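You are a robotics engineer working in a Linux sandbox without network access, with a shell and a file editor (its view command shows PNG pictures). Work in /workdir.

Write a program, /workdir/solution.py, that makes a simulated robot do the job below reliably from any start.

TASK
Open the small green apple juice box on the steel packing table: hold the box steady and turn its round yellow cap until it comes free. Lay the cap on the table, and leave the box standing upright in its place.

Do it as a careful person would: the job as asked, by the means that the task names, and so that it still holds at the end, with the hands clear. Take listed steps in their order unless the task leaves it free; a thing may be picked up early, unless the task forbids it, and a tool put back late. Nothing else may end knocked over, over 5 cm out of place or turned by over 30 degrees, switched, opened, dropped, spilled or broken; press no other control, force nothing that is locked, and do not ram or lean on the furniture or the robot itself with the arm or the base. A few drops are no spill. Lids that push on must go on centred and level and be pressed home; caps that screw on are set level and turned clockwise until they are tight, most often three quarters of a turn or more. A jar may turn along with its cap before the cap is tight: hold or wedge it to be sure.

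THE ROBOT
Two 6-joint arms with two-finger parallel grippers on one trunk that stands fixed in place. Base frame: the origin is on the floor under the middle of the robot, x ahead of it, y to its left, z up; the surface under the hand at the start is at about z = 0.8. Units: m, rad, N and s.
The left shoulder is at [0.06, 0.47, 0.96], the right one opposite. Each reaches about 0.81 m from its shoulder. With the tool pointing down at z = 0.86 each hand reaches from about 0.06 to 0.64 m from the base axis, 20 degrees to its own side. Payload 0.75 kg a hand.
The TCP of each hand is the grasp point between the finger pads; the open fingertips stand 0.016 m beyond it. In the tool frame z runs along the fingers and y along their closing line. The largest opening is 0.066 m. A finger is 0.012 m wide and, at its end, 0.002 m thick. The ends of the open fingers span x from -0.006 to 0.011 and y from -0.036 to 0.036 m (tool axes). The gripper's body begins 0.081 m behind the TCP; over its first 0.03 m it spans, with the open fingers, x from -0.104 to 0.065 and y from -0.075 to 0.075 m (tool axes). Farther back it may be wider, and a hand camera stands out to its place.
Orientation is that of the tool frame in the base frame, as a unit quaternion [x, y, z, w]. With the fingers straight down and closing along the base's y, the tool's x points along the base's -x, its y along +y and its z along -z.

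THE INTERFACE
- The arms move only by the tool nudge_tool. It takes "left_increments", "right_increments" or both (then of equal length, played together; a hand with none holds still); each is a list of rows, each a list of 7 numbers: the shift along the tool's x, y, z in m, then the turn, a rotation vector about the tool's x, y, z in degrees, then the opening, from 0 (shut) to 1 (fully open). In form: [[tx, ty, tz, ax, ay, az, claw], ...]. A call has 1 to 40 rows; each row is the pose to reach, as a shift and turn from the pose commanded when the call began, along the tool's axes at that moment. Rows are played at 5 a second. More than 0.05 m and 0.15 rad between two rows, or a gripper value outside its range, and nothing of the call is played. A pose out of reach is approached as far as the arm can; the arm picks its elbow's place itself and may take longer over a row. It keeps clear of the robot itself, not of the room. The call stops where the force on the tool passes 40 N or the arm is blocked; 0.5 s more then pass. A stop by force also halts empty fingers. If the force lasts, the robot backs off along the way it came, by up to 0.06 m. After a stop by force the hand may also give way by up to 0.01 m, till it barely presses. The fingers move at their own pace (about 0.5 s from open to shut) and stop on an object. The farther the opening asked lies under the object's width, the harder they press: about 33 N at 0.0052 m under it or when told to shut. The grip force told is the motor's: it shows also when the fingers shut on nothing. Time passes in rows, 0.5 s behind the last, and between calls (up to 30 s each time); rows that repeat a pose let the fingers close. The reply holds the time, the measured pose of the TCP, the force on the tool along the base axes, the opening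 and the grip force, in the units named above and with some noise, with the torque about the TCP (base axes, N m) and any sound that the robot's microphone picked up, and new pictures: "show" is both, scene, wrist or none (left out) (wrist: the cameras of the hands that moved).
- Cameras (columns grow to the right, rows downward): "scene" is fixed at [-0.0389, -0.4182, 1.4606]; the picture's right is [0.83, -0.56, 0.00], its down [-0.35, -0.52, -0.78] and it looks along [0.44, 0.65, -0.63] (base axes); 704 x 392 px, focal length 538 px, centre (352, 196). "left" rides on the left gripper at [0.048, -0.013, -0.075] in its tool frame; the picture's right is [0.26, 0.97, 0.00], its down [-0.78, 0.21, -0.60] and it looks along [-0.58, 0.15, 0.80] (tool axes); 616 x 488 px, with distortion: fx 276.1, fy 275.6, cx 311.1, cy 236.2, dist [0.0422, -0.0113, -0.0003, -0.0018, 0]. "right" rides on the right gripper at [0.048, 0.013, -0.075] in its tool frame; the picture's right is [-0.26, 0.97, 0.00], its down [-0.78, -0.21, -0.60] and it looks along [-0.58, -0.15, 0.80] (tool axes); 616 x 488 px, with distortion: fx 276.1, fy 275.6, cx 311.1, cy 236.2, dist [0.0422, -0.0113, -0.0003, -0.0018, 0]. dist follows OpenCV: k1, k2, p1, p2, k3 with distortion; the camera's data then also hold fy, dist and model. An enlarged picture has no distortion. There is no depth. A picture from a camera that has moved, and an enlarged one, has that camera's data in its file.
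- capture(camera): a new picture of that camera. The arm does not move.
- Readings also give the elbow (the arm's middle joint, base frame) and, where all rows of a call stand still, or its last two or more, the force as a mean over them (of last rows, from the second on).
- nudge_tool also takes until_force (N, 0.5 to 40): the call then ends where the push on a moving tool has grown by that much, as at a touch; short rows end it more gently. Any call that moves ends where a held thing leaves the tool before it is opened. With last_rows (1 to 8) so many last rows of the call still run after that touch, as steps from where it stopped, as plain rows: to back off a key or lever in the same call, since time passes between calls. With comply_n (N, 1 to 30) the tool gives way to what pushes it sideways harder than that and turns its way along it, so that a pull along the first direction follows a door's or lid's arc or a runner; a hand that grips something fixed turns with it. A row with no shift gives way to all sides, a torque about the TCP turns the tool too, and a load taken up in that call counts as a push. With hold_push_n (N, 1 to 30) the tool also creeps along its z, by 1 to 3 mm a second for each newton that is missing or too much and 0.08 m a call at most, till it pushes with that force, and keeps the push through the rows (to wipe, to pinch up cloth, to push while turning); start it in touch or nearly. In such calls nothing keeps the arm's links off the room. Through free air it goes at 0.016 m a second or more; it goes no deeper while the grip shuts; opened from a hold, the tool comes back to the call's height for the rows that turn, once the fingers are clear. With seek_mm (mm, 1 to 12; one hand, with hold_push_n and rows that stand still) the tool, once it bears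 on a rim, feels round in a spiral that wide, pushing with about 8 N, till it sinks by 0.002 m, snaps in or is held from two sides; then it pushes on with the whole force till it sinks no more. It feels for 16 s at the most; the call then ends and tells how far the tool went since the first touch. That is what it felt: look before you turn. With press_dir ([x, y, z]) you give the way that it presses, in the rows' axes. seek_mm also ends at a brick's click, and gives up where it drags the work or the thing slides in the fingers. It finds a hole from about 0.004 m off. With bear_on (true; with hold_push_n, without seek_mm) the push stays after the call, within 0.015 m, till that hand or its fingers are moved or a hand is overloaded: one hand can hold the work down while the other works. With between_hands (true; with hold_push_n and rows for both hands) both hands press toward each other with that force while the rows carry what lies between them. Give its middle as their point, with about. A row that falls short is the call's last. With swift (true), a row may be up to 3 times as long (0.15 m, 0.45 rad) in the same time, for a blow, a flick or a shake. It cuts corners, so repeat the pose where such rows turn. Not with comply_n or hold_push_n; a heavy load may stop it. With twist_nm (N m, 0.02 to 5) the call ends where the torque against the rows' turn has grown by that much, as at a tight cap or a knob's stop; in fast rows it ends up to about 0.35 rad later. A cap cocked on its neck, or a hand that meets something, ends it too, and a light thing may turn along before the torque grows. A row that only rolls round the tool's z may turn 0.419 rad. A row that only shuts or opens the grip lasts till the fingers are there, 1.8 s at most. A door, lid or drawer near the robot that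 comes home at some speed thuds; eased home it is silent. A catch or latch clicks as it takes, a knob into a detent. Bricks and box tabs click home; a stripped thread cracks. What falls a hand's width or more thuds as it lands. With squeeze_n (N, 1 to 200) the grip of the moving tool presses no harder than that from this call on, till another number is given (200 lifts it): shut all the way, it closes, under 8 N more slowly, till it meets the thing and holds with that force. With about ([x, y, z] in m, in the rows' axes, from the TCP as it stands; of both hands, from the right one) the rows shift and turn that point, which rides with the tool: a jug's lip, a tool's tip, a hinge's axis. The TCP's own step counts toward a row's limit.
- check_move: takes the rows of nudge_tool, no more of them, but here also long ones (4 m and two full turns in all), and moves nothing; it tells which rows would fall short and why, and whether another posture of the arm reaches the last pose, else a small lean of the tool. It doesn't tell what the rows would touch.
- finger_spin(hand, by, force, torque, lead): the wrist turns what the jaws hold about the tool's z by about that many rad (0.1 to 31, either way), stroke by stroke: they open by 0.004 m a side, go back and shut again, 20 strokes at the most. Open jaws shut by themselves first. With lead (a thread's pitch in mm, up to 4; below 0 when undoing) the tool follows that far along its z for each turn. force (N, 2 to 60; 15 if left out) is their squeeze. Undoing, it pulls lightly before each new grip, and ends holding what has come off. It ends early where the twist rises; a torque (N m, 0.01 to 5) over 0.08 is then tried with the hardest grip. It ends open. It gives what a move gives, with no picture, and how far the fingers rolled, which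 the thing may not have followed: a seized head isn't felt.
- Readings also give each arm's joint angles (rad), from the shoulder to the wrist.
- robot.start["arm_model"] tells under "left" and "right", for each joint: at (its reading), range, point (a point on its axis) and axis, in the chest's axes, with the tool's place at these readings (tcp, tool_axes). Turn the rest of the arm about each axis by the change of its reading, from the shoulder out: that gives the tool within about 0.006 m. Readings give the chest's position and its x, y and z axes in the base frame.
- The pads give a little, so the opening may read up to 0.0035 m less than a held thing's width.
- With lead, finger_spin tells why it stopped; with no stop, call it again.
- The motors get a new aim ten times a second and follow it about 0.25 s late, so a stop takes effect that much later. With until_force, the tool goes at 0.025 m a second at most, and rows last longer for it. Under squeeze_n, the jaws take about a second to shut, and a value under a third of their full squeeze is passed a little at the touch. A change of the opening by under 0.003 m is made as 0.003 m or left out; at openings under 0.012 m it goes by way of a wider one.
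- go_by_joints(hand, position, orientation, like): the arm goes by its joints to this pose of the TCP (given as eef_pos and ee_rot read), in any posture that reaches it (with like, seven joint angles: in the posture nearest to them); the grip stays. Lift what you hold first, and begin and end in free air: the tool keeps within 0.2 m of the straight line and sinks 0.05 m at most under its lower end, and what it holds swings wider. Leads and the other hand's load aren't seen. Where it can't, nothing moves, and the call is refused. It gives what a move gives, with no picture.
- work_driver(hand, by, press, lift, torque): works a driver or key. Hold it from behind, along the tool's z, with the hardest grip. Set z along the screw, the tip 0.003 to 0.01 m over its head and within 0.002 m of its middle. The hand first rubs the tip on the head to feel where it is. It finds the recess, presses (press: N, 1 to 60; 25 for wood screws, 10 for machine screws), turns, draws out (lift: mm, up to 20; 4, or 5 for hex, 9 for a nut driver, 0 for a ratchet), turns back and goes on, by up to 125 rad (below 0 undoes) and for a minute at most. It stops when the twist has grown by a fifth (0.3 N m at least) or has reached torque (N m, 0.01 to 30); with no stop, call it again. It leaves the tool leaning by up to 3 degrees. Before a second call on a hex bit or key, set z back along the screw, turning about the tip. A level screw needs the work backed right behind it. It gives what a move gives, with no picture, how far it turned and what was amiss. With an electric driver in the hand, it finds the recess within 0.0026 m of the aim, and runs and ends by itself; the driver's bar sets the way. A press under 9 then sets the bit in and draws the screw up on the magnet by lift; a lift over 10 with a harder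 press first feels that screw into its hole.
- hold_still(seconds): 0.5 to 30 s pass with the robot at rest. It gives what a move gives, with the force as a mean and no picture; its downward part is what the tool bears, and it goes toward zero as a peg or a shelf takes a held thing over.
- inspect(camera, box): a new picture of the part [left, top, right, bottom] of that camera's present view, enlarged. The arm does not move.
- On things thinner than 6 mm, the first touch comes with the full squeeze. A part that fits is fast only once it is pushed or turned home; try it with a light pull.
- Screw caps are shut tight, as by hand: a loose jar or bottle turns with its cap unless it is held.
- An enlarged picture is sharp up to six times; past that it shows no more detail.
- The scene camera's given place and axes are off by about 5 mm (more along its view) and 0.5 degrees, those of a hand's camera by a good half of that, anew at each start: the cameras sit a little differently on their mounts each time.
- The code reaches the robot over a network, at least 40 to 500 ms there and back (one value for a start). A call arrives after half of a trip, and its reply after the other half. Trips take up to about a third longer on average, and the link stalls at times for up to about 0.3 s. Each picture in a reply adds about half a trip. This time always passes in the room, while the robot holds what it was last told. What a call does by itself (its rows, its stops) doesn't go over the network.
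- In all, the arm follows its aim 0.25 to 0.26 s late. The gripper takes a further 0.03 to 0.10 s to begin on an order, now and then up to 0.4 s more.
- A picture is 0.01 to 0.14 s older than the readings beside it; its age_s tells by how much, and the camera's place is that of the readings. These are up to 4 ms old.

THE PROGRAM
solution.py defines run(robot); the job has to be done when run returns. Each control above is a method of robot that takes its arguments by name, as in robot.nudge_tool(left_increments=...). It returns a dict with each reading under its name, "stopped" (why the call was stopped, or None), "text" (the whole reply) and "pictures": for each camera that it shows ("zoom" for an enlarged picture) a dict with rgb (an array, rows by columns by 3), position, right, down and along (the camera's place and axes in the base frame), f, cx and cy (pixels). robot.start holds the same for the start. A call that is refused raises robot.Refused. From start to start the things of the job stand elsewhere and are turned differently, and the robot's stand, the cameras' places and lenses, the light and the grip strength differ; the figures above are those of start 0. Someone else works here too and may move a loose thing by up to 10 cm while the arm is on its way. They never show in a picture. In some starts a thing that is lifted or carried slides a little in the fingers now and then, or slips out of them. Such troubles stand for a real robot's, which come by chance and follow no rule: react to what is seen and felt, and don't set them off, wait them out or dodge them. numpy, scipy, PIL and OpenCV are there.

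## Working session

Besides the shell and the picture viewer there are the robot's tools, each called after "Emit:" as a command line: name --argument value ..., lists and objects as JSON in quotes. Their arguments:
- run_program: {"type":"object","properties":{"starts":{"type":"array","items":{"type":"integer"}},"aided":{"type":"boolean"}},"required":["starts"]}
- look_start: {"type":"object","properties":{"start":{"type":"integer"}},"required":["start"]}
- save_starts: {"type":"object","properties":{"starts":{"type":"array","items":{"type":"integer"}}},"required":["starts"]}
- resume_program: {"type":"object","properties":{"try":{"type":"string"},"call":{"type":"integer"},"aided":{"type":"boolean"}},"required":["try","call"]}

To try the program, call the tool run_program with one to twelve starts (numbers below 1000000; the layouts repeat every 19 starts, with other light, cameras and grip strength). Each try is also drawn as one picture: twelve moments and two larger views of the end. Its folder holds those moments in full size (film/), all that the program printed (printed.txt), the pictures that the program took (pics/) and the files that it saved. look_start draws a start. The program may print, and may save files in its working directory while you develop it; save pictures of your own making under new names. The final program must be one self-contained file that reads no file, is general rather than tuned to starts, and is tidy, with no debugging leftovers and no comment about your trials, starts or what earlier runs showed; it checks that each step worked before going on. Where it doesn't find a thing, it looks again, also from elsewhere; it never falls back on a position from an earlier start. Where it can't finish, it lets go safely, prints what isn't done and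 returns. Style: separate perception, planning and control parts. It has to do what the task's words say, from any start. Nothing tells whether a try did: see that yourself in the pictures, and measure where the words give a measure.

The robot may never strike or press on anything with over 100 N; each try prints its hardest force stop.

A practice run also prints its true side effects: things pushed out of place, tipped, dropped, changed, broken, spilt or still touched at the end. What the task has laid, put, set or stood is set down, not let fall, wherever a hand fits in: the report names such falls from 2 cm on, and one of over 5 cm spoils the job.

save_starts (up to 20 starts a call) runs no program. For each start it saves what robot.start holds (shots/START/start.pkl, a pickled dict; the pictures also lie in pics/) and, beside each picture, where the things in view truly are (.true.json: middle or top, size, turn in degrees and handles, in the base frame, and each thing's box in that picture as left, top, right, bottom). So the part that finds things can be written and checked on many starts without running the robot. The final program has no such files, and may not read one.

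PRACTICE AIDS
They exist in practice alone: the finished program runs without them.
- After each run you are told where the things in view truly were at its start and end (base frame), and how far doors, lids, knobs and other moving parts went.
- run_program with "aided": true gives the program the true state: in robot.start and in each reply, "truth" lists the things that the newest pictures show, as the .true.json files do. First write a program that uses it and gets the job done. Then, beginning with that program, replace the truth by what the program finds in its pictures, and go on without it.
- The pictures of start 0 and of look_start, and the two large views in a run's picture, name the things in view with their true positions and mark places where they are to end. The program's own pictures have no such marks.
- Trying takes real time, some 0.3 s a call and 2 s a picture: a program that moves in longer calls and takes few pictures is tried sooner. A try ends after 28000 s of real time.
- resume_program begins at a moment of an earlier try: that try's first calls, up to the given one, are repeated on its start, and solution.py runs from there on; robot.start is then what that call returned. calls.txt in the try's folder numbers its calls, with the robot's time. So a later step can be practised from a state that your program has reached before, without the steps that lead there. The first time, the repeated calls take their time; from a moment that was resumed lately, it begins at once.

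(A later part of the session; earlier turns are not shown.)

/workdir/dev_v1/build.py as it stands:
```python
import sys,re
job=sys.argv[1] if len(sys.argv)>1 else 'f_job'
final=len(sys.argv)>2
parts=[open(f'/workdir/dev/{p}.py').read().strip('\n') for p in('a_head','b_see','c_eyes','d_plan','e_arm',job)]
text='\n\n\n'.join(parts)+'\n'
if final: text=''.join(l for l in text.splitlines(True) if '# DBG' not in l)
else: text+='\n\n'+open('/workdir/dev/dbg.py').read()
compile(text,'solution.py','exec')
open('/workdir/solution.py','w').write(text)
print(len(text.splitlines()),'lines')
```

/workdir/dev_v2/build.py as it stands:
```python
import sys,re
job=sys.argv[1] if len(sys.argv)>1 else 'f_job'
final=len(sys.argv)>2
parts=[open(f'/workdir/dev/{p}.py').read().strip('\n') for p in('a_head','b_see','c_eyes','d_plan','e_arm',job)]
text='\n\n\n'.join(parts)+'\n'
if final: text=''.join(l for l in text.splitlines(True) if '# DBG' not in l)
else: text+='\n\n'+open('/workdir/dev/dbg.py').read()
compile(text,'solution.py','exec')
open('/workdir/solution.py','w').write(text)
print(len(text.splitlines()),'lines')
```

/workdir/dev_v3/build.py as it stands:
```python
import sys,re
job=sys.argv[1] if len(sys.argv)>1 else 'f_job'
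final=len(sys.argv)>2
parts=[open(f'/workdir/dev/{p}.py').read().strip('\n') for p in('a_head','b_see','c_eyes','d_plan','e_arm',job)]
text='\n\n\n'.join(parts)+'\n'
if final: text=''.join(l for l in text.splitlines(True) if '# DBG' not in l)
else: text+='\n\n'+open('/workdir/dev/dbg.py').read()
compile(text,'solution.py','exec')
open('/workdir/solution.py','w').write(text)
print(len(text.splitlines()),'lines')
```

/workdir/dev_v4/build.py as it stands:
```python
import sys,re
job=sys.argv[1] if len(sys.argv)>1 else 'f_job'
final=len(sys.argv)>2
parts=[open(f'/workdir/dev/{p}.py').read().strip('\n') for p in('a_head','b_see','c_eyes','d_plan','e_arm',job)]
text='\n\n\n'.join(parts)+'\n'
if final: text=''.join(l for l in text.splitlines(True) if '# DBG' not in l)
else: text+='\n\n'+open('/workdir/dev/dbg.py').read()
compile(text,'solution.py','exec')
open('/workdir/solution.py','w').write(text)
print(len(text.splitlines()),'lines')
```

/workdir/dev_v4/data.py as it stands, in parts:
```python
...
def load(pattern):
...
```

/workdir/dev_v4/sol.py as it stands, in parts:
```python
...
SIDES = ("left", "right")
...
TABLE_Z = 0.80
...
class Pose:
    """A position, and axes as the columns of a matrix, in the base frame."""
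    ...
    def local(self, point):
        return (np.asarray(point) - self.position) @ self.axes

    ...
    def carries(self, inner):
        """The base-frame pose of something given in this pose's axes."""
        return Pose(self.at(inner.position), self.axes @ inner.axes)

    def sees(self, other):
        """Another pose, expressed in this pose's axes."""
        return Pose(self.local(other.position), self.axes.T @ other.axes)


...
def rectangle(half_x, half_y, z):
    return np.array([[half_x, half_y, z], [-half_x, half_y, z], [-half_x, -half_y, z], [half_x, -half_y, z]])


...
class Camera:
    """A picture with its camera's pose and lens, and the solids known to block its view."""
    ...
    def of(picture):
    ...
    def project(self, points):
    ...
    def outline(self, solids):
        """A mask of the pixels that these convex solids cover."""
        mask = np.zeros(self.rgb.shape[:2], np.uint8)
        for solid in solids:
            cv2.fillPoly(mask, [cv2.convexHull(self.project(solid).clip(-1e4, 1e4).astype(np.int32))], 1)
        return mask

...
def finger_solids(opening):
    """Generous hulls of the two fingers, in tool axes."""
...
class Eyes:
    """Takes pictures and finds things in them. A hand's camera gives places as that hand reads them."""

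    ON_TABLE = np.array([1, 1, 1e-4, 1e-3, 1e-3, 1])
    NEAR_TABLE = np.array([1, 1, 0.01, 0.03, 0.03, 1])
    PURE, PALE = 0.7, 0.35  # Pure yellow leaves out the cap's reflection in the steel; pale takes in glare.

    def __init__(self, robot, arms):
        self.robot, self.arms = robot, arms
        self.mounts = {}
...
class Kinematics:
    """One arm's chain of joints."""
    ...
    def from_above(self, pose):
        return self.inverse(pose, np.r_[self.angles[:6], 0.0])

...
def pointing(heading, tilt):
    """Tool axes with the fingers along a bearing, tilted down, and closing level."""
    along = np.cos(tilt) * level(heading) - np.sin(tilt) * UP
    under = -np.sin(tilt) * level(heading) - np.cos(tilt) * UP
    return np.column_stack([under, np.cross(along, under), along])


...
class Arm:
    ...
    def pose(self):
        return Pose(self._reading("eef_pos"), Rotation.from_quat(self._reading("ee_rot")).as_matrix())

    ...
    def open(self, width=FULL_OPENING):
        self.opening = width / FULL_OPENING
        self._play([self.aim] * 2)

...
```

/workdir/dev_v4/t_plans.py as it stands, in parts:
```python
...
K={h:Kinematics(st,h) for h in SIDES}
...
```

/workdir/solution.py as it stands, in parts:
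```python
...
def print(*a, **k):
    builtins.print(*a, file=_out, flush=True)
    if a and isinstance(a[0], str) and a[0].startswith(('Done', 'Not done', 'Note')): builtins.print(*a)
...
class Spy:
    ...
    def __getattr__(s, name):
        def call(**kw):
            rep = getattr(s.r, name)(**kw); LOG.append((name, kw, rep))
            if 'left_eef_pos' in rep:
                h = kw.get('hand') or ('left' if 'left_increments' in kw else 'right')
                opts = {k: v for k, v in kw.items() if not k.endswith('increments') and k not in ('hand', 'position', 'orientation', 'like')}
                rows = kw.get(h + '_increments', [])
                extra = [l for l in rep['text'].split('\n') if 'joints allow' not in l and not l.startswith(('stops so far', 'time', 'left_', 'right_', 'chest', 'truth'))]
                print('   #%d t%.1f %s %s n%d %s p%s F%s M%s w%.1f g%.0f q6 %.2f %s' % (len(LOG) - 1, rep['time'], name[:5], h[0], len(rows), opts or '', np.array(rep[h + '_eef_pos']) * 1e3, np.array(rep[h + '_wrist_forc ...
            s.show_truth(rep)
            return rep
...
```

View /workdir/runs/049_start600026/film.png

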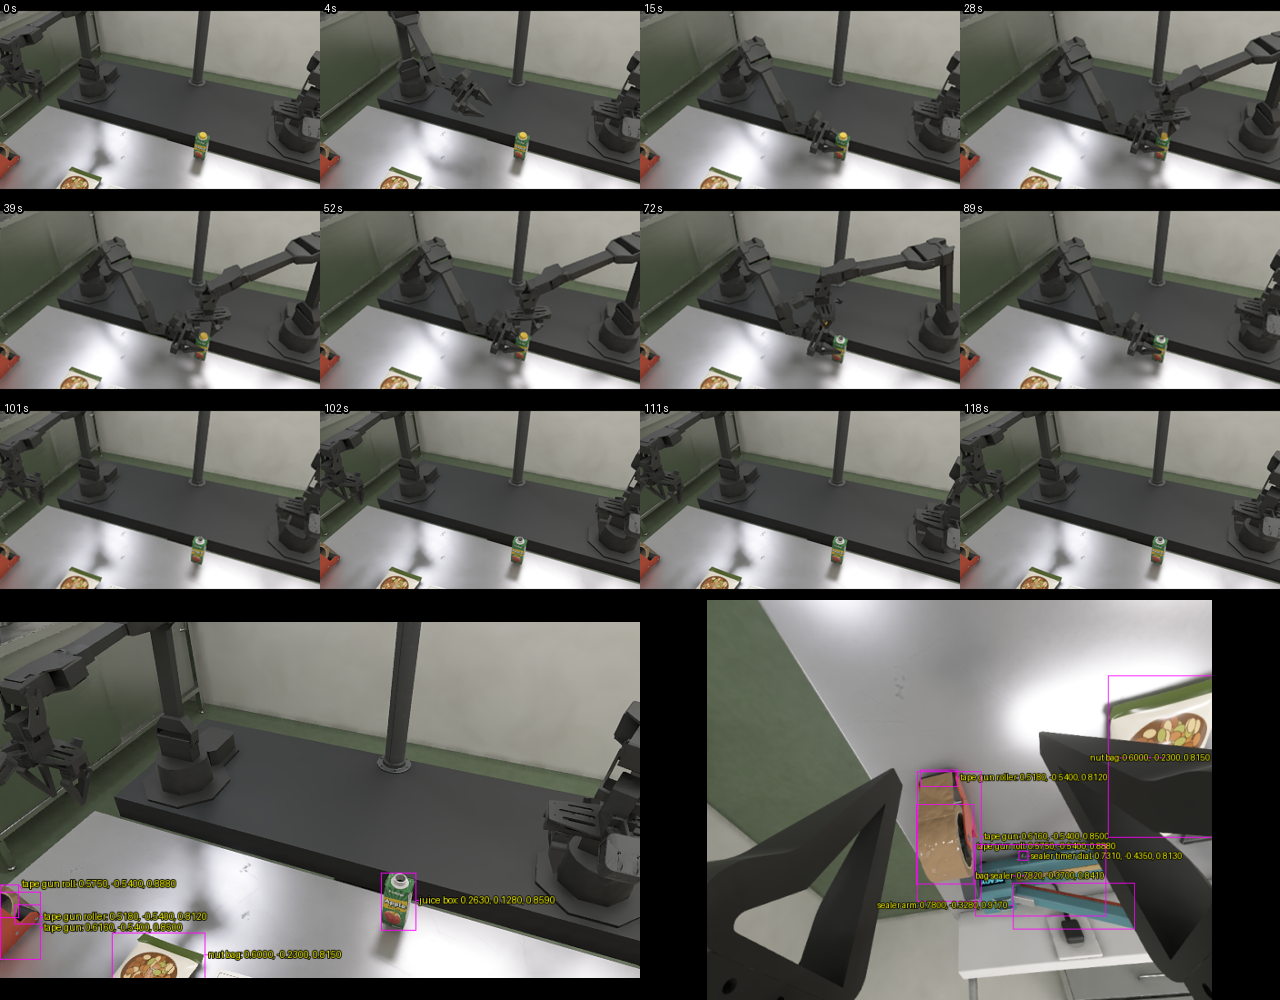

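```bash
cd /workdir; python3 dev/build.py f_job final >/dev/null; cp solution.py dev/sol.py; cat > /tmp/cov.py <<'E'
import sys,pickle,itertools; sys.path.insert(0,'/workdir/dev')
from sol import *
st=pickle.load(open('/workdir/shots/0/start.pkl','rb'))
cams={};kin={}
for s in SIDES:
    tool=Pose(np.array(st[s+'_eef_pos']),Rotation.from_quat(st[s+'_ee_rot']).as_matrix())
    c=Camera.of(st['pictures'][s]); cams[s]=replace(c,pose=tool.sees(c.pose)); kin[s]=Kinematics(st,s)
mask={s:cv2.dilate(replace(cams[s]).outline([np.vstack([f,f[f[:,2]<0]*[1.3,1.25,1]+[0,0,-0.02]]) for f in finger_solids(0.066)]),np.ones((9,9))) for s in SIDES}
def post(s,p):
    m=1 if s=='left' else -1
    return Pose(np.array([p[0],m*p[1],TABLE_Z+p[2]]),pointing(-m*np.radians(p[3]),np.pi/2))
def vis(s,p,pts):
    c=replace(cams[s],pose=post(s,p).carries(cams[s].pose))
    px=c.project(pts); ok=np.all((px>3)&(px<c.size-4),-1)&(c.pose.local(pts)[...,2]>0.05)
    q=np.clip(px,0,c.size-1).astype(int)
    return (ok&(mask[s][q[...,1],q[...,0]]==0))
G=np.array([[x,y,TABLE_Z] for x in np.arange(.2,.53,.02) for y in np.arange(-.3,.31,.02)])
box=G[:,None]+np.vstack([rectangle(.02,.02,z) for z in(.0,.06,.12)])
H=np.array([[x,y,TABLE_Z] for x in np.arange(.2,.53,.02) for y in np.arange(-.46,.47,.02)])
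cap=H[:,None]+rectangle(.015,.015,.005)
C=[p for p in itertools.product((.2,.26,.32,.38),(.24,.3,.36),(.25,.3),(0,30,60,80)) if all(kin[s].from_above(post(s,p)) is not None for s in SIDES)]
print(len(C))
B={p:(sum((vis(s,p,box).mean(1)>.9)*1 for s in SIDES)) for p in C}; K={p:sum(vis(s,p,cap).all(1)*1 for s in SIDES) for p in C}
R=[]
for t in itertools.combinations(C,3):
    if not any(p[1]>.33 for p in t): continue
    b=sum(B[p] for p in t);k=sum(K[p] for p in t)
    R.append(((b>0).mean()+(k>0).mean()+.3*((b>1).mean()+(k>1).mean()),t,(b>0).mean(),(k>0).mean(),(b>1).mean(),(k>1).mean()))
for r in sorted(R)[::-1][:8]: print(r[1],np.round(r[2:],2))
for t in [((.2,.24,.3,30),(.32,.36,.3,60),(.2,.36,.3,0))]:
    b=sum(B[p] for p in t);k=sum(K[p] for p in t); print(t,(b>0).mean(),(k>0).mean())
E
OMP_NUM_THREADS=1 timeout 500 python3 /tmp/cov.py
```

```text
96
((0.2, 0.36, 0.3, 80), (0.32, 0.36, 0.25, 80), (0.38, 0.36, 0.3, 80)) [1. 1. 1. 1.]
((0.2, 0.36, 0.3, 80), (0.32, 0.36, 0.25, 80), (0.38, 0.36, 0.3, 60)) [1. 1. 1. 1.]
((0.2, 0.36, 0.3, 80), (0.32, 0.36, 0.25, 80), (0.38, 0.36, 0.3, 30)) [1. 1. 1. 1.]
((0.2, 0.36, 0.3, 80), (0.32, 0.36, 0.25, 80), (0.38, 0.36, 0.3, 0)) [1. 1. 1. 1.]
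((0.2, 0.36, 0.3, 80), (0.32, 0.36, 0.25, 80), (0.38, 0.36, 0.25, 80)) [1. 1. 1. 1.]
((0.2, 0.36, 0.3, 80), (0.32, 0.36, 0.25, 80), (0.38, 0.36, 0.25, 60)) [1. 1. 1. 1.]
((0.2, 0.36, 0.3, 80), (0.32, 0.36, 0.25, 80), (0.38, 0.36, 0.25, 30)) [1. 1. 1. 1.]
((0.2, 0.36, 0.3, 80), (0.32, 0.36, 0.25, 80), (0.38, 0.36, 0.25, 0)) [1. 1. 1. 1.]
((0.2, 0.24, 0.3, 30), (0.32, 0.36, 0.3, 60), (0.2, 0.36, 0.3, 0)) 0.777988614800759 0.9399249061326659
```

```bash
cd /workdir; cat >> /tmp/cov.py <<'E'
print()
for t in [((.2,.36,.28,80),(.38,.36,.28,70),(.28,.36,.28,30)),((.2,.36,.28,75),(.38,.36,.28,75),(.28,.36,.28,45)),((.3,.36,.28,75),(.2,.36,.28,45),(.38,.36,.28,45))]:
    b=[sum((vis(s,p,box).mean(1)>.9)*1 for s in SIDES) for p in t];k=[sum(vis(s,p,cap).all(1)*1 for s in SIDES) for p in t]
    print(t,[round((x>0).mean(),2) for x in b+k],(sum(b)>0).mean(),(sum(k)>0).mean(),(sum(b)>1).mean(),(sum(k)>1).mean(),[np.round(kin['left'].from_above(post('left',p)),2) for p in t])
E
sed -i 's/^for t in itertools.combinations(C,3)/for t in []/' /tmp/cov.py; OMP_NUM_THREADS=1 timeout 500 python3 /tmp/cov.py | tail -3
```

```text
((0.2, 0.36, 0.28, 80), (0.38, 0.36, 0.28, 70), (0.28, 0.36, 0.28, 30)) [np.float64(1.0), np.float64(0.5), np.float64(0.32), np.float64(1.0), np.float64(0.59), np.float64(0.57)] 1.0 1.0 0.9791271347248577 0.981226533166458 [array([ 0.66, -0.6 ,  0.  ,  2.04, -0.  ,  1.7 , -0.73]), array([ 0.33, -0.07,  0.  ,  1.59, -0.  ,  1.63, -0.89]), array([ 0.46, -0.37,  0.  ,  1.88, -0.  ,  1.63, -0.06])]
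((0.2, 0.36, 0.28, 75), (0.38, 0.36, 0.28, 75), (0.28, 0.36, 0.28, 45)) [np.float64(1.0), np.float64(0.54), np.float64(0.49), np.float64(1.0), np.float64(0.66), np.float64(0.61)] 1.0 1.0 1.0 0.9787234042553191 [array([ 0.66, -0.6 ,  0.  ,  2.04, -0.  ,  1.7 , -0.64]), array([ 0.33, -0.07,  0.  ,  1.59, -0.  ,  1.63, -0.98]), array([ 0.46, -0.37,  0.  ,  1.88, -0.  ,  1.63, -0.32])]
((0.3, 0.36, 0.28, 75), (0.2, 0.36, 0.28, 45), (0.38, 0.36, 0.28, 45)) [np.float64(0.73), np.float64(0.66), np.float64(0.23), np.float64(0.84), np.float64(0.68), np.float64(0.45)] 0.7685009487666035 0.9236545682102628 0.7381404174573055 0.8385481852315394 [array([ 0.43, -0.31,  0.  ,  1.83, -0.  ,  1.62, -0.88]), array([ 0.66, -0.6 ,  0.  ,  2.04, -0.  ,  1.7 , -0.12]), array([ 0.33, -0.07,  0.  ,  1.59, -0.  ,  1.63, -0.46])]
```

```bash
cd /workdir; ls; ls dev; cat dev/a_head.py dev/d_plan.py
```

```text
dev
dev_v1
dev_v2
dev_v3
dev_v4
pics
runs
shots
solution.py
start0
a_head.py
b_see.py
build.py
build_inj.py
c_eyes.py
d_plan.py
data.py
dbg.py
e_arm.py
f_job.py
fit0.py
inject.py
kin.py
m1.py
m2.py
mont.py
p1.py
p2.py
p3.py
probe_lib.py
sol.py
t_cap.py
t_cap2.py
t_col.py
t_depth.py
t_dist.py
t_dump.py
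t_expo.py
t_fing.py
t_fit.py
t_fric.py
t_held.py
t_held2.py
t_map.py
t_plans.py
t_reach.py
t_see.py
t_servo.py
t_shape.py
t_shape2.py
t_shape3.py
t_slide.py
t_slip.py
t_stiff.py
t_sum.py
x_stick.py
"""Open the green apple juice box.

One hand holds the box by its sides while the other unscrews the cap from above and lays it on the
table. The arms' readings are only roughly true, so each hand steers by what its own camera sees.
"""

from contextlib import suppress
from dataclasses import dataclass, replace

import cv2
import numpy as np
from scipy.ndimage import map_coordinates
from scipy.spatial.transform import Rotation

SIDES = ("left", "right")
UP = np.array([0.0, 0.0, 1.0])
TABLE_Z = 0.80

FULL_OPENING = 0.066
FINGERTIP = 0.016

BOX_HALF = np.array([0.024, 0.019])
BOX_HEIGHT = 0.1053
CAP_RADIUS = 0.0136
CAP_BOTTOM = 0.110
CAP_TOP = 0.121
CAP_MIDDLE = (CAP_BOTTOM + CAP_TOP) / 2


class Unfinished(Exception):
    """A step could not be done."""


def unit(vector):
    return vector / np.linalg.norm(vector)


def turn(rotation_vector):
    return Rotation.from_rotvec(rotation_vector).as_matrix()


def turn_of(matrix):
    return Rotation.from_matrix(matrix).as_rotvec()


def wrapped(angle, period=2 * np.pi):
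    return (angle + period / 2) % period - period / 2


def bearing(vector):
    return np.arctan2(vector[1], vector[0])


def level(angle):
    """The horizontal unit vector with this bearing."""
    return np.array([np.cos(angle), np.sin(angle), 0.0])


@dataclass(frozen=True)
class Pose:
    """A position, and axes as the columns of a matrix, in the base frame."""

    position: np.ndarray
    axes: np.ndarray

    @property
    def yaw(self):
        return bearing(self.axes[:, 0])

    def at(self, local):
        return self.position + np.asarray(local) @ self.axes.T

    def local(self, point):
        return (np.asarray(point) - self.position) @ self.axes

    def shifted(self, shift):
        return Pose(self.position + shift, self.axes)

    def moved(self, twist, pivot=(0.0, 0.0, 0.0)):
        """Shifted by twist[:3] and turned by twist[3:] about a point given in its own axes."""
        axes = turn(twist[3:]) @ self.axes
        return Pose(self.at(pivot) + twist[:3] - axes @ pivot, axes)

    def twist_to(self, other):
        return np.r_[other.position - self.position, turn_of(other.axes @ self.axes.T)]

    def carries(self, inner):
        """The base-frame pose of something given in this pose's axes."""
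        return Pose(self.at(inner.position), self.axes @ inner.axes)

    def sees(self, other):
        """Another pose, expressed in this pose's axes."""
        return Pose(self.local(other.position), self.axes.T @ other.axes)


def upright(position, yaw=0.0):
    return Pose(np.asarray(position, float), turn(yaw * UP))


# ----------------------------------------------------------------------------------------------
# Planning
# ----------------------------------------------------------------------------------------------

HOLD_HEIGHT = 0.070
HOLD_SHORT = 0.005
HOLD_TILT = np.radians(6)
LOOK_BACK = 0.15
SWING_HEIGHT = 0.19
NEAR_STRIP = np.array([0.31, 0.35, 0.39])  # Distances ahead at which the hands work with ease.
FARTHEST_POST = np.array([0.40, 0.38, np.inf])  # A waiting hand keeps off the tall things at the table's ends.

CAP_IN_HAND = np.array([0.001, 0.0, FINGERTIP - 0.0025])
DEEPER_GRIP = 0.006
HELD_CAP_HULL = np.vstack([ring(CAP_RADIUS + 0.003, z) for z in (-0.002, 0.021)])
OVER_BOX = CAP_MIDDLE + 0.035
STROKE = np.radians(120)
THREAD_TURN = np.radians(270)
THREAD_LIFT = 0.003

HAND_SPHERES = np.array(
    [
        [0.003, 0.02, -0.01, 0.02],
        [0.003, -0.02, -0.01, 0.02],
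        [0.003, 0.03, -0.055, 0.03],
        [0.003, -0.03, -0.055, 0.03],
        [0.0, 0.05, -0.1, 0.028],
        [0.0, -0.05, -0.1, 0.028],
        [0.048, 0.0, -0.08, 0.025],
        [-0.08, 0.0, -0.115, 0.04],
        [0.0, 0.0, -0.14, 0.05],
        [0.0, 0.0, -0.21, 0.05],
    ]
)
BOX_SPHERES = np.array([[0.0, 0.0, z, 0.03] for z in (0.02, 0.05, 0.08, 0.095)])


class Kinematics:
    """One arm's chain of joints."""

    def __init__(self, start, side):
        model = start["arm_model"][side]
        chest = Pose(np.array(start["chest position"]), np.array(start["chest axes"]).T)
        self.angles, self.limits = np.array(model["at"]), np.array(model["range"])
        self.points, self.axes = chest.at(model["point"]), np.array(model["axis"]) @ chest.axes.T
        self.tool = chest.carries(Pose(np.array(model["tcp"]), turn(turn_of(np.array(model["tool_axes"]).T))))
        self.shoulder = self.points[1]

    def forward(self, angles):
        """The tool's pose, and its twist for a turn of each joint."""
        link, points, axes = Pose(np.zeros(3), np.eye(3)), [], []
        for point, axis, angle in zip(self.points, self.axes, angles - self.angles):
            points.append(link.at(point))
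            axes.append(link.axes @ axis)
            swing = cv2.Rodrigues(axis * angle)[0]
            link = link.carries(Pose(point - swing @ point, swing))
        tool = link.carries(self.tool)
        return tool, np.vstack([np.cross(axes, tool.position - points).T, np.transpose(axes)])

    def inverse(self, pose, seed):
        """The joint angles near the seed that reach a pose, or None."""
        angles, weights = np.array(seed, float), np.array([1, 1, 1, 0.2, 0.2, 0.2])
        for _ in range(60):
            tool, jacobian = self.forward(angles)
            error, jacobian = tool.twist_to(pose) * weights, jacobian * weights[:, None]
            if np.linalg.norm(error) < 2e-4:
                return angles
            change = jacobian.T @ np.linalg.solve(jacobian @ jacobian.T + 1e-4 * np.eye(6), error)
            angles = np.clip(angles + change / max(1.0, np.abs(change).max() / 0.4), *self.limits.T)
        return None

    def from_the_side(self, pose):
        return self.inverse(pose, [self.angles[0], 0.5, 0, 2, 0, -0.7, 0])

    def from_above(self, pose):
        return self.inverse(pose, np.r_[self.angles[:6], 0.0])

    def outward(self, point):
        return bearing(point - self.shoulder)

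    def distance(self, point):
        return np.hypot(*(point - self.shoulder)[:2])


def pointing(heading, tilt):
    """Tool axes with the fingers along a bearing, tilted down, and closing level."""
    along = np.cos(tilt) * level(heading) - np.sin(tilt) * UP
    under = -np.sin(tilt) * level(heading) - np.cos(tilt) * UP
    return np.column_stack([under, np.cross(along, under), along])


def square_to(box, heading):
    """The heading nearest to the given one that is square to a face, in the box's axes."""
    return np.round((heading - box.yaw) / (np.pi / 2)) * np.pi / 2


def hold_pose(box, heading, back=0.0):
    """The holding hand on the box, or drawn back from there: higher, and tilted to keep the box in view."""
    square = square_to(box, heading)
    position = (HOLD_HEIGHT + 0.05 * back + 2.5 * back**2) * UP - (HOLD_SHORT + back) * level(square)
    return box.carries(Pose(position, pointing(square, HOLD_TILT + 1.5 * back)))


def cap_pose(ground, heading, height):
    """A hand that points down, placed for a cap whose middle is this high over a pose's origin."""
    axes = pointing(heading - ground.yaw, np.pi / 2)
    return ground.carries(Pose(height * UP - axes @ CAP_IN_HAND, axes))


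def clearance(pose, spheres, other_pose, other_spheres):
    gaps = np.linalg.norm(pose.at(spheres[:, :3])[:, None] - other_pose.at(other_spheres[:, :3]), axis=2)
    return (gaps - spheres[:, 3:] - other_spheres[:, 3]).min()


@dataclass(frozen=True)
class Plan:
    """Who holds and who turns, the holder's heading, and its shift of a box that the turner cannot reach."""

    holder: str
    turner: str
    heading: float
    shift: np.ndarray


def shift_into_reach(box, kinematics, spare):
    """The shortest shift toward an arm that lets its hand hover over the cap with reach to spare, or None."""
    outward = kinematics.outward(box.position)
    for length in np.arange(0, 0.13, 0.025):
        farthest = box.shifted((spare - length) * level(outward))
        if kinematics.from_above(cap_pose(farthest, outward, OVER_BOX)) is not None:
            return -length * level(outward)
    return None


def hold_plans(box, kinematics, spare):
    """Feasible plans, the best first: the nearer arm turns, the other comes from the near side, its wrist straight."""
    ranked = []
    for holder, turner in (SIDES, SIDES[::-1]):
        shift = shift_into_reach(box, kinematics[turner], spare)
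        if shift is None:
            continue
        for heading in wrapped(box.yaw + np.arange(4) * np.pi / 2):
            aside = abs(wrapped(heading - 0.9 * kinematics[holder].outward(box.position)))
            look = hold_pose(box, heading, LOOK_BACK)
            poses = look, hold_pose(box, heading), hold_pose(box.shifted(shift), heading)
            if aside < 1.3 and all(kinematics[holder].from_the_side(pose) is not None for pose in poses):
                overreach = max(0.0, look.position[0] - NEAR_STRIP[-1])
                cost = aside + 8 * kinematics[turner].distance(box.position) + 4 * overreach
                ranked.append((cost + 20 * np.linalg.norm(shift), Plan(holder, turner, heading, shift)))
    return [plan for _, plan in sorted(ranked, key=lambda item: item[0])]


def stroke_start(box, plan, kinematics):
    """The turning hand's heading as a stroke begins; half way through, its camera faces the holder."""
    outward = kinematics.outward(box.position)
    room = kinematics.limits[6, 1] - 0.25 - STROKE / 2
    return outward + np.clip(wrapped(plan.heading + np.pi - outward), -room, room) - STROKE / 2


def free_heading(place, obstacles, margin, kinematics):
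    """A heading for a hand at a cap on the table that clears the (pose, spheres) obstacles, or None."""
    for aside in sorted(np.radians(np.arange(-165, 166, 15)), key=abs):
        heading = kinematics.outward(place) + aside
        low, high = (cap_pose(upright(place), heading, height) for height in (0.005, OVER_BOX))
        if all(clearance(low, HAND_SPHERES, *obstacle) > margin for obstacle in obstacles):
            if all(kinematics.from_above(pose) is not None for pose in (low, high)):
                return heading
    return None


def cap_places(box, kinematics, view):
    """Places for the cap on an arm's side of the box; first those that look bare and are close by."""
    side, ranked = np.sign(kinematics.shoulder[1]), []
    for x in NEAR_STRIP:
        for aside in (0.14, 0.17, 0.21, 0.25):
            place = np.array([x, box.position[1] + side * aside, TABLE_Z])
            ranked.append((clutter(view, place) + 4 * aside + 4 * abs(x - NEAR_STRIP.mean()), place))
    return [place for _, place in sorted(ranked, key=lambda item: item[0])]
```

```bash
cd /workdir; cat dev/e_arm.py dev/f_job.py
```

```text
# ----------------------------------------------------------------------------------------------
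# Control
# ----------------------------------------------------------------------------------------------


class Link:
    """Sends orders to the robot and keeps its latest readings."""

    def __init__(self, robot):
        self.robot, self.readings = robot, robot.start

    def order(self, control, **arguments):
        self.readings = getattr(self.robot, control)(**arguments)
        return self.readings


class Arm:
    """One arm. Its joints stick short of their aim, so the commanded pose is kept apart from the read one."""

    SHOULDER = 1
    FRICTION_LAG = np.array([0.0035, 0.017, 0.0, 0.007, 0.005, 0.006, 0.004])
    USUAL_SAG = np.array([0.0, -0.015, 0.0, -0.003, 0.0, 0.0, 0.0])

    def __init__(self, link, side):
        self.link, self.side = link, side
        self.kinematics = Kinematics(link.readings, side)
        self.rest = self.aim = self.pose
        self.opening = 1.0
        self.sag = self.USUAL_SAG

    def _reading(self, name):
        return np.array(self.link.readings[f"{self.side}_{name}"])

    @property
    def pose(self):
        return Pose(self._reading("eef_pos"), Rotation.from_quat(self._reading("ee_rot")).as_matrix())

    @property
    def angles(self):
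        return self._reading("joint angles")

    @property
    def width(self):
        return float(self._reading("gripper_width"))

    @property
    def height(self):
        return self.pose.position[2]

    @property
    def upward_force(self):
        return self._reading("wrist_force")[2]

    def _play(self, path, **options):
        """Play poses as rows; False if the call was stopped or fell short."""
        local = [self.aim.sees(pose) for pose in path]
        rows = [np.r_[pose.position, np.degrees(turn_of(pose.axes)), self.opening].tolist() for pose in local]
        reply = self.link.order("nudge_tool", **{f"{self.side}_increments": rows}, **options)
        done = not reply["stopped"] and "out of reach" not in reply["text"]
        self.aim = path[-1] if done else self.pose
        return done

    def command(self, aim, step=0.025):
        """Move the commanded pose along a straight line; False if that ended early."""
        first, twist = self.aim, self.aim.twist_to(aim)
        count = int(max(np.linalg.norm(twist[:3]) / step, np.linalg.norm(twist[3:]) / 0.13)) + 1
        path = [first.moved(twist * k / count) for k in range(1, count + 1)]
        return all(self._play(path[k : k + 40]) for k in range(0, count, 40))

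    def _joint_change(self, pose):
        """How far each joint has to turn from the read pose to another one, or None."""
        now, then = (self.kinematics.inverse(end, self.angles) for end in (self.pose, pose))
        return None if now is None or then is None else then - now

    def _aim_for(self, target):
        """The command that should bring the read pose to the target, given the friction in each joint."""
        wanted, lag = self._joint_change(target), self._joint_change(self.aim)
        if wanted is None or lag is None:
            return target
        jacobian = self.kinematics.forward(self.angles + wanted)[1]
        stand_in = self._sparing_shoulder(jacobian, wanted[self.SHOULDER])
        way = np.sign(wanted + stand_in)
        lead = self.sag + way * np.clip(way * (lag - self.sag), self.FRICTION_LAG, 1.3 * self.FRICTION_LAG)
        return target.moved(jacobian @ (stand_in + np.where(np.abs(wanted + stand_in) > 0.0015, lead, lag)))

    def _sparing_shoulder(self, jacobian, wanted):
        """The shoulder sticks most, so for a small turn the other joints stand in and the tool leans a little."""
        others = jacobian * np.array([1, 1, 1, 0.02, 0.02, 0.02])[:, None]
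        missing = others[:, self.SHOULDER] * wanted
        others[:, self.SHOULDER] = 0
        change = np.linalg.pinv(others, rcond=1e-3) @ missing
        change[self.SHOULDER] = -wanted
        return change if np.linalg.norm(jacobian[3:] @ change) < 0.022 else np.zeros(7)

    def _learn_sag(self, before):
        """A joint that has just moved lags by its friction; what lag remains is its sag under the arm's weight."""
        moved, lag = self.angles - before, self._joint_change(self.aim)
        if lag is not None:
            sag = np.clip(lag - np.sign(moved) * self.FRICTION_LAG, self.USUAL_SAG - 0.015, self.USUAL_SAG + 0.015)
            self.sag = self.sag + np.where(np.abs(moved) > 0.008, 0.7, 0.0) * (sag - self.sag)

    def reach(self, target, tolerance=0.025, step=0.025):
        """Go to a pose, correcting until the read position is within the tolerance; False if it stays well off."""
        stops = 0
        for _ in range(5):
            before = self.angles
            if self.command(self._aim_for(target), step):
                self._learn_sag(before)
            else:
                stops += 1
            if self.is_at(target, tolerance) or stops == 3:
                break
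        return self.is_at(target, 2.5 * tolerance)

    def is_at(self, target, tolerance):
        error = self.pose.twist_to(target)
        return np.linalg.norm(error[:3]) < tolerance and np.linalg.norm(error[3:]) < 0.025 + 8 * tolerance

    def relax(self, shift=(0.0, 0.0, 0.0)):
        """Just carry the arm's weight where it is; a shift makes it press that way."""
        jacobian = self.kinematics.forward(self.angles)[1]
        return self.command(self.pose.moved(jacobian @ self.sag).shifted(shift))

    def travel(self, target, tolerance=0.025):
        """Go straight to a pose that points down, rolling the way round for which the wrist has room."""
        angles = self.kinematics.from_above(target.shifted(-0.04 * level(self.kinematics.outward(target.position))))
        if angles is not None and abs(angles[6] - self.angles[6]) > 2.0:
            halfway = self.kinematics.forward((self.angles + angles) / 2)[0]
            self.command(Pose((self.aim.position + target.position) / 2, halfway.axes))
        return self.reach(target, tolerance)

    def rise_to(self, height):
        return self.height > height - 0.015 or self.reach(self.pose.shifted((height - self.height) * UP))

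    def touch_down(self):
        """Sink in small steps until the hand bears on something; False if it never does or loses what it holds."""
        free, width, stalled = self.upward_force, self.width, 0
        for _ in range(50):
            height = self.height
            self.command(self.aim.shifted(-0.004 * UP))
            stalled = stalled + 1 if height - self.height < 0.0015 else 0
            if self.width < width - 0.005:
                return False
            if stalled and self.upward_force > max(free, 6) + 6 or stalled > 3:
                self.relax()
                return True
        return False

    def roll(self, angle):
        """Turn the wrist anticlockwise as seen from behind the hand, and tell how far it went."""
        first, done = self.pose, 0.0
        for _ in range(4):
            self.relax(-0.002 * UP)
            through = self.command(self.aim.moved(np.r_[0, 0, 0, (done - angle) * self.aim.axes[:, 2]]))
            done = -turn_of(first.sees(self.pose).axes)[2]
            if through:
                break
        return done

    def swing_to(self, target, angles):
        """Go by the joints, which may change the arm's posture; where the robot finds no way, ask from higher up."""
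        goal = {
            "position": target.position.tolist(),
            "orientation": Rotation.from_matrix(target.axes).as_quat().tolist(),
            "like": angles.tolist(),
        }
        for _ in range(3):
            try:
                stopped = self.link.order("go_by_joints", hand=self.side, **goal)["stopped"]
            except self.link.robot.Refused:
                print("refused")  # DBG
                self.rise_to(self.height + 0.025)
            else:
                self.aim = self.pose if stopped else target
                return not stopped
        return False

    def stand_by(self, shift):
        """Wait at the first pose, shifted as far as there is room; a positive y is away from the other hand."""
        mirror = np.array([1, np.sign(self.kinematics.shoulder[1]), 1])
        room = np.maximum(FARTHEST_POST - mirror * self.rest.position, 0)
        post = self.rest.shifted(mirror * np.minimum(shift, room))
        return self.is_at(post, 0.03) or self.travel(post)

    def go_home(self):
        """Rise over the box's height and return to the pose in which the arm began."""
        if self.is_at(self.rest, 0.03):
            return True
        if self.pose.axes[2, 2] < -0.6:
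            self.rise_to(TABLE_Z + OVER_BOX + FINGERTIP)
            return self.travel(self.rest)
        self.rise_to(TABLE_Z + SWING_HEIGHT)
        return self.swing_to(self.rest, self.kinematics.angles)

    def open(self, width=FULL_OPENING):
        self.opening = width / FULL_OPENING
        self._play([self.aim] * 2)

    def grip(self, force):
        """Shut the fingers with a limited force and tell the width they hold."""
        self.opening = 0.0
        self._play([self.aim] * 3, squeeze_n=force)
        return self.width
# ----------------------------------------------------------------------------------------------
# The job
# ----------------------------------------------------------------------------------------------


class Job:
    """Looks at how things stand and does what is still missing, checking each step before the next."""

    BOX_SQUEEZE, CAP_SQUEEZE, CARRY_SQUEEZE = 20, 35, 12
    ROUND_CAP, ALONG_CAP = 0.046, 0.031
    ROUNDS, MOST_STROKES = 7, 7
    SURVEY_SHIFTS = (0.0, 0.0, 0.0), (-0.09, 0.13, 0.0), (0.04, 0.22, 0.0), (0.0, 0.0, -0.06)
    OUT_OF_THE_WAY = (0.0, 0.35, 0.0)
    OPENING = "opening the box and laying its cap on the table"
    LAYING = "laying the cap on the table"
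    LEAVING = "leaving the box upright in its place"

    def __init__(self, robot):
        self.link = Link(robot)
        self.arms = {side: Arm(self.link, side) for side in SIDES}
        self.eyes = Eyes(robot, self.arms)
        self.plan = self.holder = self.turner = None
        self.box = self.box_from_above = self.box_place = self.cap_place = None
        self.held_at, self.way_back = None, []
        self.turned = self.spare_reach = 0.0
        self.missing = self.OPENING

    def do(self):
        for _ in range(self.ROUNDS):
            capped = self.find_box()
            if capped:
                self.missing = self.OPENING
                self.open_box()
            elif self.cap_place is None or self.find_cap(self.cap_place, 0.06) is None:
                self.missing = self.LAYING
                self.lay_fallen_cap()
            else:
                self.missing = self.LEAVING
                self.check_box_place()
                return
            self.withdraw()
        raise Unfinished("repeated attempts failed")

    # Looking

    def look_around(self, look):
        """Try each camera; where none shows the thing, move both hands and try again."""
        found = None
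        for shift in self.SURVEY_SHIFTS:
            for arm in self.arms.values():
                arm.stand_by(shift)
            found = next((seen for seen in map(look, ("scene", *SIDES)) if seen is not None), None)
            if found is not None:
                break
        self.withdraw()
        return found

    def find_box(self):
        """Find where the box stands, and tell whether its cap is on."""
        models = (CAPPED_BOX, OPEN_BOX) if self.turned else (CAPPED_BOX,)
        seen = self.look_around(lambda name: self.eyes.search(name, models))
        if seen is None:
            raise Unfinished("the box is not seen standing on the table")
        self.box = upright(np.r_[seen.pose.at(BOX_MIDDLE)[:2], TABLE_Z], seen.pose.yaw)
        if not self.turned:
            self.box_place = self.box
        return seen.capped or not self.turned

    def find_cap(self, near, radius):
        return self.look_around(lambda name: self.eyes.find_cap(name, near, radius))

    def check_box_place(self):
        off = self.box_place.sees(self.box)
        print("box off", off.position * 1e3, np.degrees(wrapped(off.yaw, np.pi)))  # DBG
        if np.linalg.norm(off.position) > 0.05 or abs(wrapped(off.yaw, np.pi)) > np.radians(30):
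            raise Unfinished("the box has shifted or turned too far")

    # Holding the box

    def open_box(self):
        self.swing_in()
        if self.close_in() and self.grip_box():
            places = cap_places(self.box, self.turner.kinematics, self.eyes.view(self.turner.side))
            if self.unscrew():
                self.missing = self.LAYING
                self.lay_cap(self.turner, places)
            else:
                self.spare_reach = min(self.spare_reach + 0.02, 0.04)

    def swing_in(self):
        kinematics = {side: arm.kinematics for side, arm in self.arms.items()}
        for plan in hold_plans(self.box, kinematics, self.spare_reach):
            holder, look = self.arms[plan.holder], hold_pose(self.box, plan.heading, LOOK_BACK)
            high = Pose(np.r_[look.position[:2], TABLE_Z + SWING_HEIGHT], look.axes)
            print(plan)  # DBG
            if holder.swing_to(high, holder.kinematics.from_the_side(look)):
                self.plan, self.holder, self.turner = plan, holder, self.arms[plan.turner]
                return
            holder.go_home()
        raise Unfinished("the hands cannot get at the box")

    def close_in(self):
        """Bring the open fingers round the box, looking again on the way; False if it isn't where it was."""
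        holder, heading, box = self.holder, self.plan.heading, self.box
        again = self.eyes.search("scene")
        if again is not None and np.linalg.norm(again.pose.position - box.position) > 0.03:
            return False
        for back, slack in ((LOOK_BACK, 0.05), (0.09, 0.015), (0.05, 0.008)):
            self.way_back.append(hold_pose(box, heading, back))
            if not holder.reach(self.way_back[-1], 0.007):
                return False
            seen = self.eyes.track(holder.side, box, slack)
            if seen is None or np.linalg.norm(seen.pose.at(BOX_MIDDLE) - box.at(BOX_MIDDLE)) > 0.01 + slack:
                return False
            box = seen.pose
        ok = holder.reach(hold_pose(box, heading), 0.0025, step=0.015)  # DBG
        print("box in hand", holder.pose.local(box.at(HOLD_HEIGHT * UP)) * 1e3)  # DBG
        return ok  # DBG
        return holder.reach(hold_pose(box, heading), 0.0025, step=0.015)

    def grip_box(self):
        holder, shift = self.holder, self.plan.shift
        across = 2 * BOX_HALF[np.argmax(abs(self.box.axes.T @ holder.pose.axes[:, 1])[:2])]
        holder.relax()
        if abs(holder.grip(self.BOX_SQUEEZE) - across) > 0.008:
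            return False
        self.held_at = holder.pose
        if shift.any() and not holder.reach(self.held_at.shifted(shift), 0.004, step=0.01):
            return False
        self.box = self.box.shifted(shift)
        return holder.relax(-0.018 * UP)

    def keep_box_down(self):
        holder = self.holder
        for _ in range(3):
            if holder.height > self.held_at.position[2] + 0.0015 and holder.aim.position[2] > holder.height - 0.03:
                holder.command(holder.aim.shifted(-0.005 * UP))

    def let_go_of_box(self):
        holder = self.holder
        if self.held_at is not None:
            if self.plan.shift.any():
                holder.reach(self.held_at, 0.004, step=0.01)
            self.keep_box_down()
            holder.relax(-0.006 * UP)
        holder.open()
        self.held_at = None
        while self.way_back:
            holder.reach(self.way_back.pop(), step=0.015)

    # Unscrewing

    @staticmethod
    def holds_cap(arm):
        return abs(arm.width - 2 * CAP_RADIUS + 0.001) < 0.0035

    @property
    def thread_is_undone(self):
        return self.turned > 1.1 * THREAD_TURN

    def unscrew(self):
        """Turn the cap stroke by stroke until it lifts off; False if it isn't in the hand in the end."""
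        turner = self.turner
        heading = stroke_start(self.box, self.plan, turner.kinematics)
        if not self.hover(heading):
            return False
        may_be_loose = self.thread_is_undone
        for _ in range(self.MOST_STROKES):
            lift = THREAD_LIFT * min(self.turned / THREAD_TURN, 1.0)
            if not self.sight_cap(heading, lift):
                return False
            if self.grip_cap(heading, lift):
                if not may_be_loose:
                    self.turned += turner.roll(STROKE)
                if self.thread_is_undone and self.deepen_grip() and self.pull_cap():
                    return True
                # A cap that slipped out may just lie on the spout, so it is lifted once more before it is turned.
                may_be_loose = self.thread_is_undone and not (may_be_loose or self.holds_cap(turner))
            turner.relax()
            turner.open(self.ROUND_CAP)
            self.keep_box_down()
        return False

    def hover(self, heading):
        turner = self.turner
        turner.open(self.ROUND_CAP)
        for look in turner.kinematics.outward(self.box.position) + np.array([0.0, 0.6, -0.6]):
            turner.travel(cap_pose(self.box, look, OVER_BOX + 0.06).shifted(-0.08 * level(look)))
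            seen = self.eyes.track(turner.side, self.box, 0.04)
            if seen is not None and turner.travel(cap_pose(seen.pose, heading, OVER_BOX + 0.005), 0.008):
                seen = self.eyes.study_top(turner.side, seen.pose, CAPPED_BOX)
                if seen is not None:
                    self.box_from_above = seen.pose
                    return True
        return False

    def sight_cap(self, heading, lift):
        """Put the open fingers round the cap for a new stroke, and see exactly where it is."""
        turner, box = self.turner, self.box_from_above
        for above in (0.004, 0.025):
            turner.reach(cap_pose(box, heading, CAP_MIDDLE + lift + above), 0.006)
            seen = self.eyes.study_top(turner.side, box, BoxModel(cap_lift=lift))
            if seen is not None and seen.capped:
                self.box_from_above = box.shifted(seen.pose.at(CAP_MIDDLE * UP) - box.at(CAP_MIDDLE * UP))
                return True
        return False

    def grip_cap(self, heading, lift):
        if not self.turner.reach(cap_pose(self.box_from_above, heading, CAP_MIDDLE + lift), 0.0015):
            return False
        self.turner.grip(self.CAP_SQUEEZE)
        print("cap in hand", self.turner.pose.local(self.box_from_above.at((CAP_MIDDLE + lift) * UP)) * 1e3)  # DBG
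        return self.holds_cap(self.turner)

    def deepen_grip(self):
        """Slide the fingers down past the cap's rim, so that a small slip doesn't lose it."""
        turner = self.turner
        turner.relax()
        turner.open(self.ALONG_CAP)
        turner.reach(turner.pose.shifted(-DEEPER_GRIP * UP), 0.0015)
        turner.grip(self.CARRY_SQUEEZE)
        return self.holds_cap(turner)

    def pull_cap(self):
        """Lift the cap gently; False if it slips out, or if the box comes along and is put down again."""
        turner, holder, box = self.turner, self.holder, self.box_from_above
        before, held = turner.pose, holder.height
        for rise in (0.010, 0.020, 0.032):
            turner.reach(before.shifted(rise * UP), step=0.006)
            print("pull", (turner.height - before.position[2]) * 1e3, (holder.height - held) * 1e3)  # DBG
            if not self.holds_cap(turner):
                return False
            if holder.height - held > 0.003 or turner.height < before.position[2] + rise - 0.012:
                break
        else:
            seen = self.eyes.study_top(turner.side, box, OPEN_BOX, [turner.pose.at(HELD_CAP_HULL)])
            if not self.holds_cap(turner) or seen is not None and seen.pose.position[2] < box.position[2] + 0.012:
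                return self.holds_cap(turner)
        turner.reach(before, 0.002, step=0.006)
        return False

    # Laying the cap

    def other(self, arm):
        return next(other for other in self.arms.values() if other is not arm)

    def obstacles(self, arm):
        return (self.box, BOX_SPHERES), (self.other(arm).pose, HAND_SPHERES)

    def lay_cap(self, arm, places):
        """Set the cap down at the first place where it meets the table itself, unless it slips out on the way."""
        for place in places:
            heading = free_heading(place, self.obstacles(arm), 0.03, arm.kinematics)
            on_table = heading is not None and self.carry_down(arm, place, heading)
            if not self.holds_cap(arm):
                return
            if on_table:
                self.cap_place = np.r_[arm.pose.at(CAP_IN_HAND)[:2], TABLE_Z]
                print("laid at", arm.pose.at(CAP_IN_HAND) * 1e3)  # DBG
                self.release_cap(arm)
                self.missing = self.LEAVING
                return
        raise Unfinished("no free place was found for the cap")

    def carry_down(self, arm, place, heading):
        high, low = (cap_pose(upright(place), heading, height) for height in (OVER_BOX, 0.028))
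        if not (arm.rise_to(high.position[2]) and arm.travel(high) and self.holds_cap(arm)):
            return False
        if not (arm.reach(low, 0.008) and self.holds_cap(arm) and arm.touch_down()):
            return False
        return arm.pose.at(CAP_IN_HAND)[2] < TABLE_Z + 0.017

    def release_cap(self, arm):
        """Open the fingers; as long as the cap clings to one of them, squeeze it loose and open again."""
        arm.open(self.ROUND_CAP)
        for force in (20, self.CAP_SQUEEZE) * 4:
            if not self.eyes.cap_clings(arm.side):
                return
            arm.grip(force)
            arm.open(self.ROUND_CAP)

    def lay_fallen_cap(self):
        """Take up a cap that has slipped out, and set it down properly."""
        self.cap_place = None
        place = self.find_cap(self.box.position, np.inf)
        if place is None:
            raise Unfinished("the cap is off the box, but is not seen lying on the table")
        for arm in sorted(self.arms.values(), key=lambda arm: arm.kinematics.distance(place)):
            heading = free_heading(place, [(self.box, BOX_SPHERES)], 0.005, arm.kinematics)
            if heading is not None:
                places = cap_places(self.box, arm.kinematics, self.eyes.view(arm.side))
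                if self.other(arm).stand_by(self.OUT_OF_THE_WAY) and self.pick_up(arm, place, heading):
                    self.lay_cap(arm, places)
                return
        raise Unfinished("the cap slipped out, and lies where no hand fits in to take it up again")

    def pick_up(self, arm, place, heading):
        for height, radius in ((OVER_BOX, 0.05), (0.08, 0.025), (0.04, 0.015)):
            if not arm.travel(cap_pose(upright(place), heading, height), 0.008):
                return False
            place = self.eyes.find_cap(arm.side, place, radius)
            if place is None:
                return False
        arm.open(self.ROUND_CAP)
        if not arm.reach(cap_pose(upright(place), heading, 0.016), 0.002) or not arm.touch_down():
            return False
        arm.grip(self.CARRY_SQUEEZE)
        return self.holds_cap(arm)

    # Letting go

    def withdraw(self):
        """Let go of everything without letting it fall, and take both hands home."""
        holder = self.holder if self.way_back else None
        for arm in sorted(self.arms.values(), key=lambda arm: arm.height):
            if arm is not holder:
                if self.holds_cap(arm):
                    arm.touch_down()
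                if arm.opening < 0.5:
                    arm.open(self.ROUND_CAP)
                arm.go_home()
                if arm.opening < 1:
                    arm.open()
        if holder is not None:
            self.let_go_of_box()
        if not all([arm.go_home() for arm in self.arms.values()]):
            raise Unfinished("a hand cannot get back")


def run(robot):
    job = Job(robot)
    try:
        job.do()
        print("Done: the box stands open in its place and its cap lies on the table.")
    except (Unfinished, robot.Refused, ValueError, cv2.error) as reason:
        with suppress(Unfinished, robot.Refused):
            job.withdraw()
        print(f"Not done: {job.missing} ({reason}).")
```

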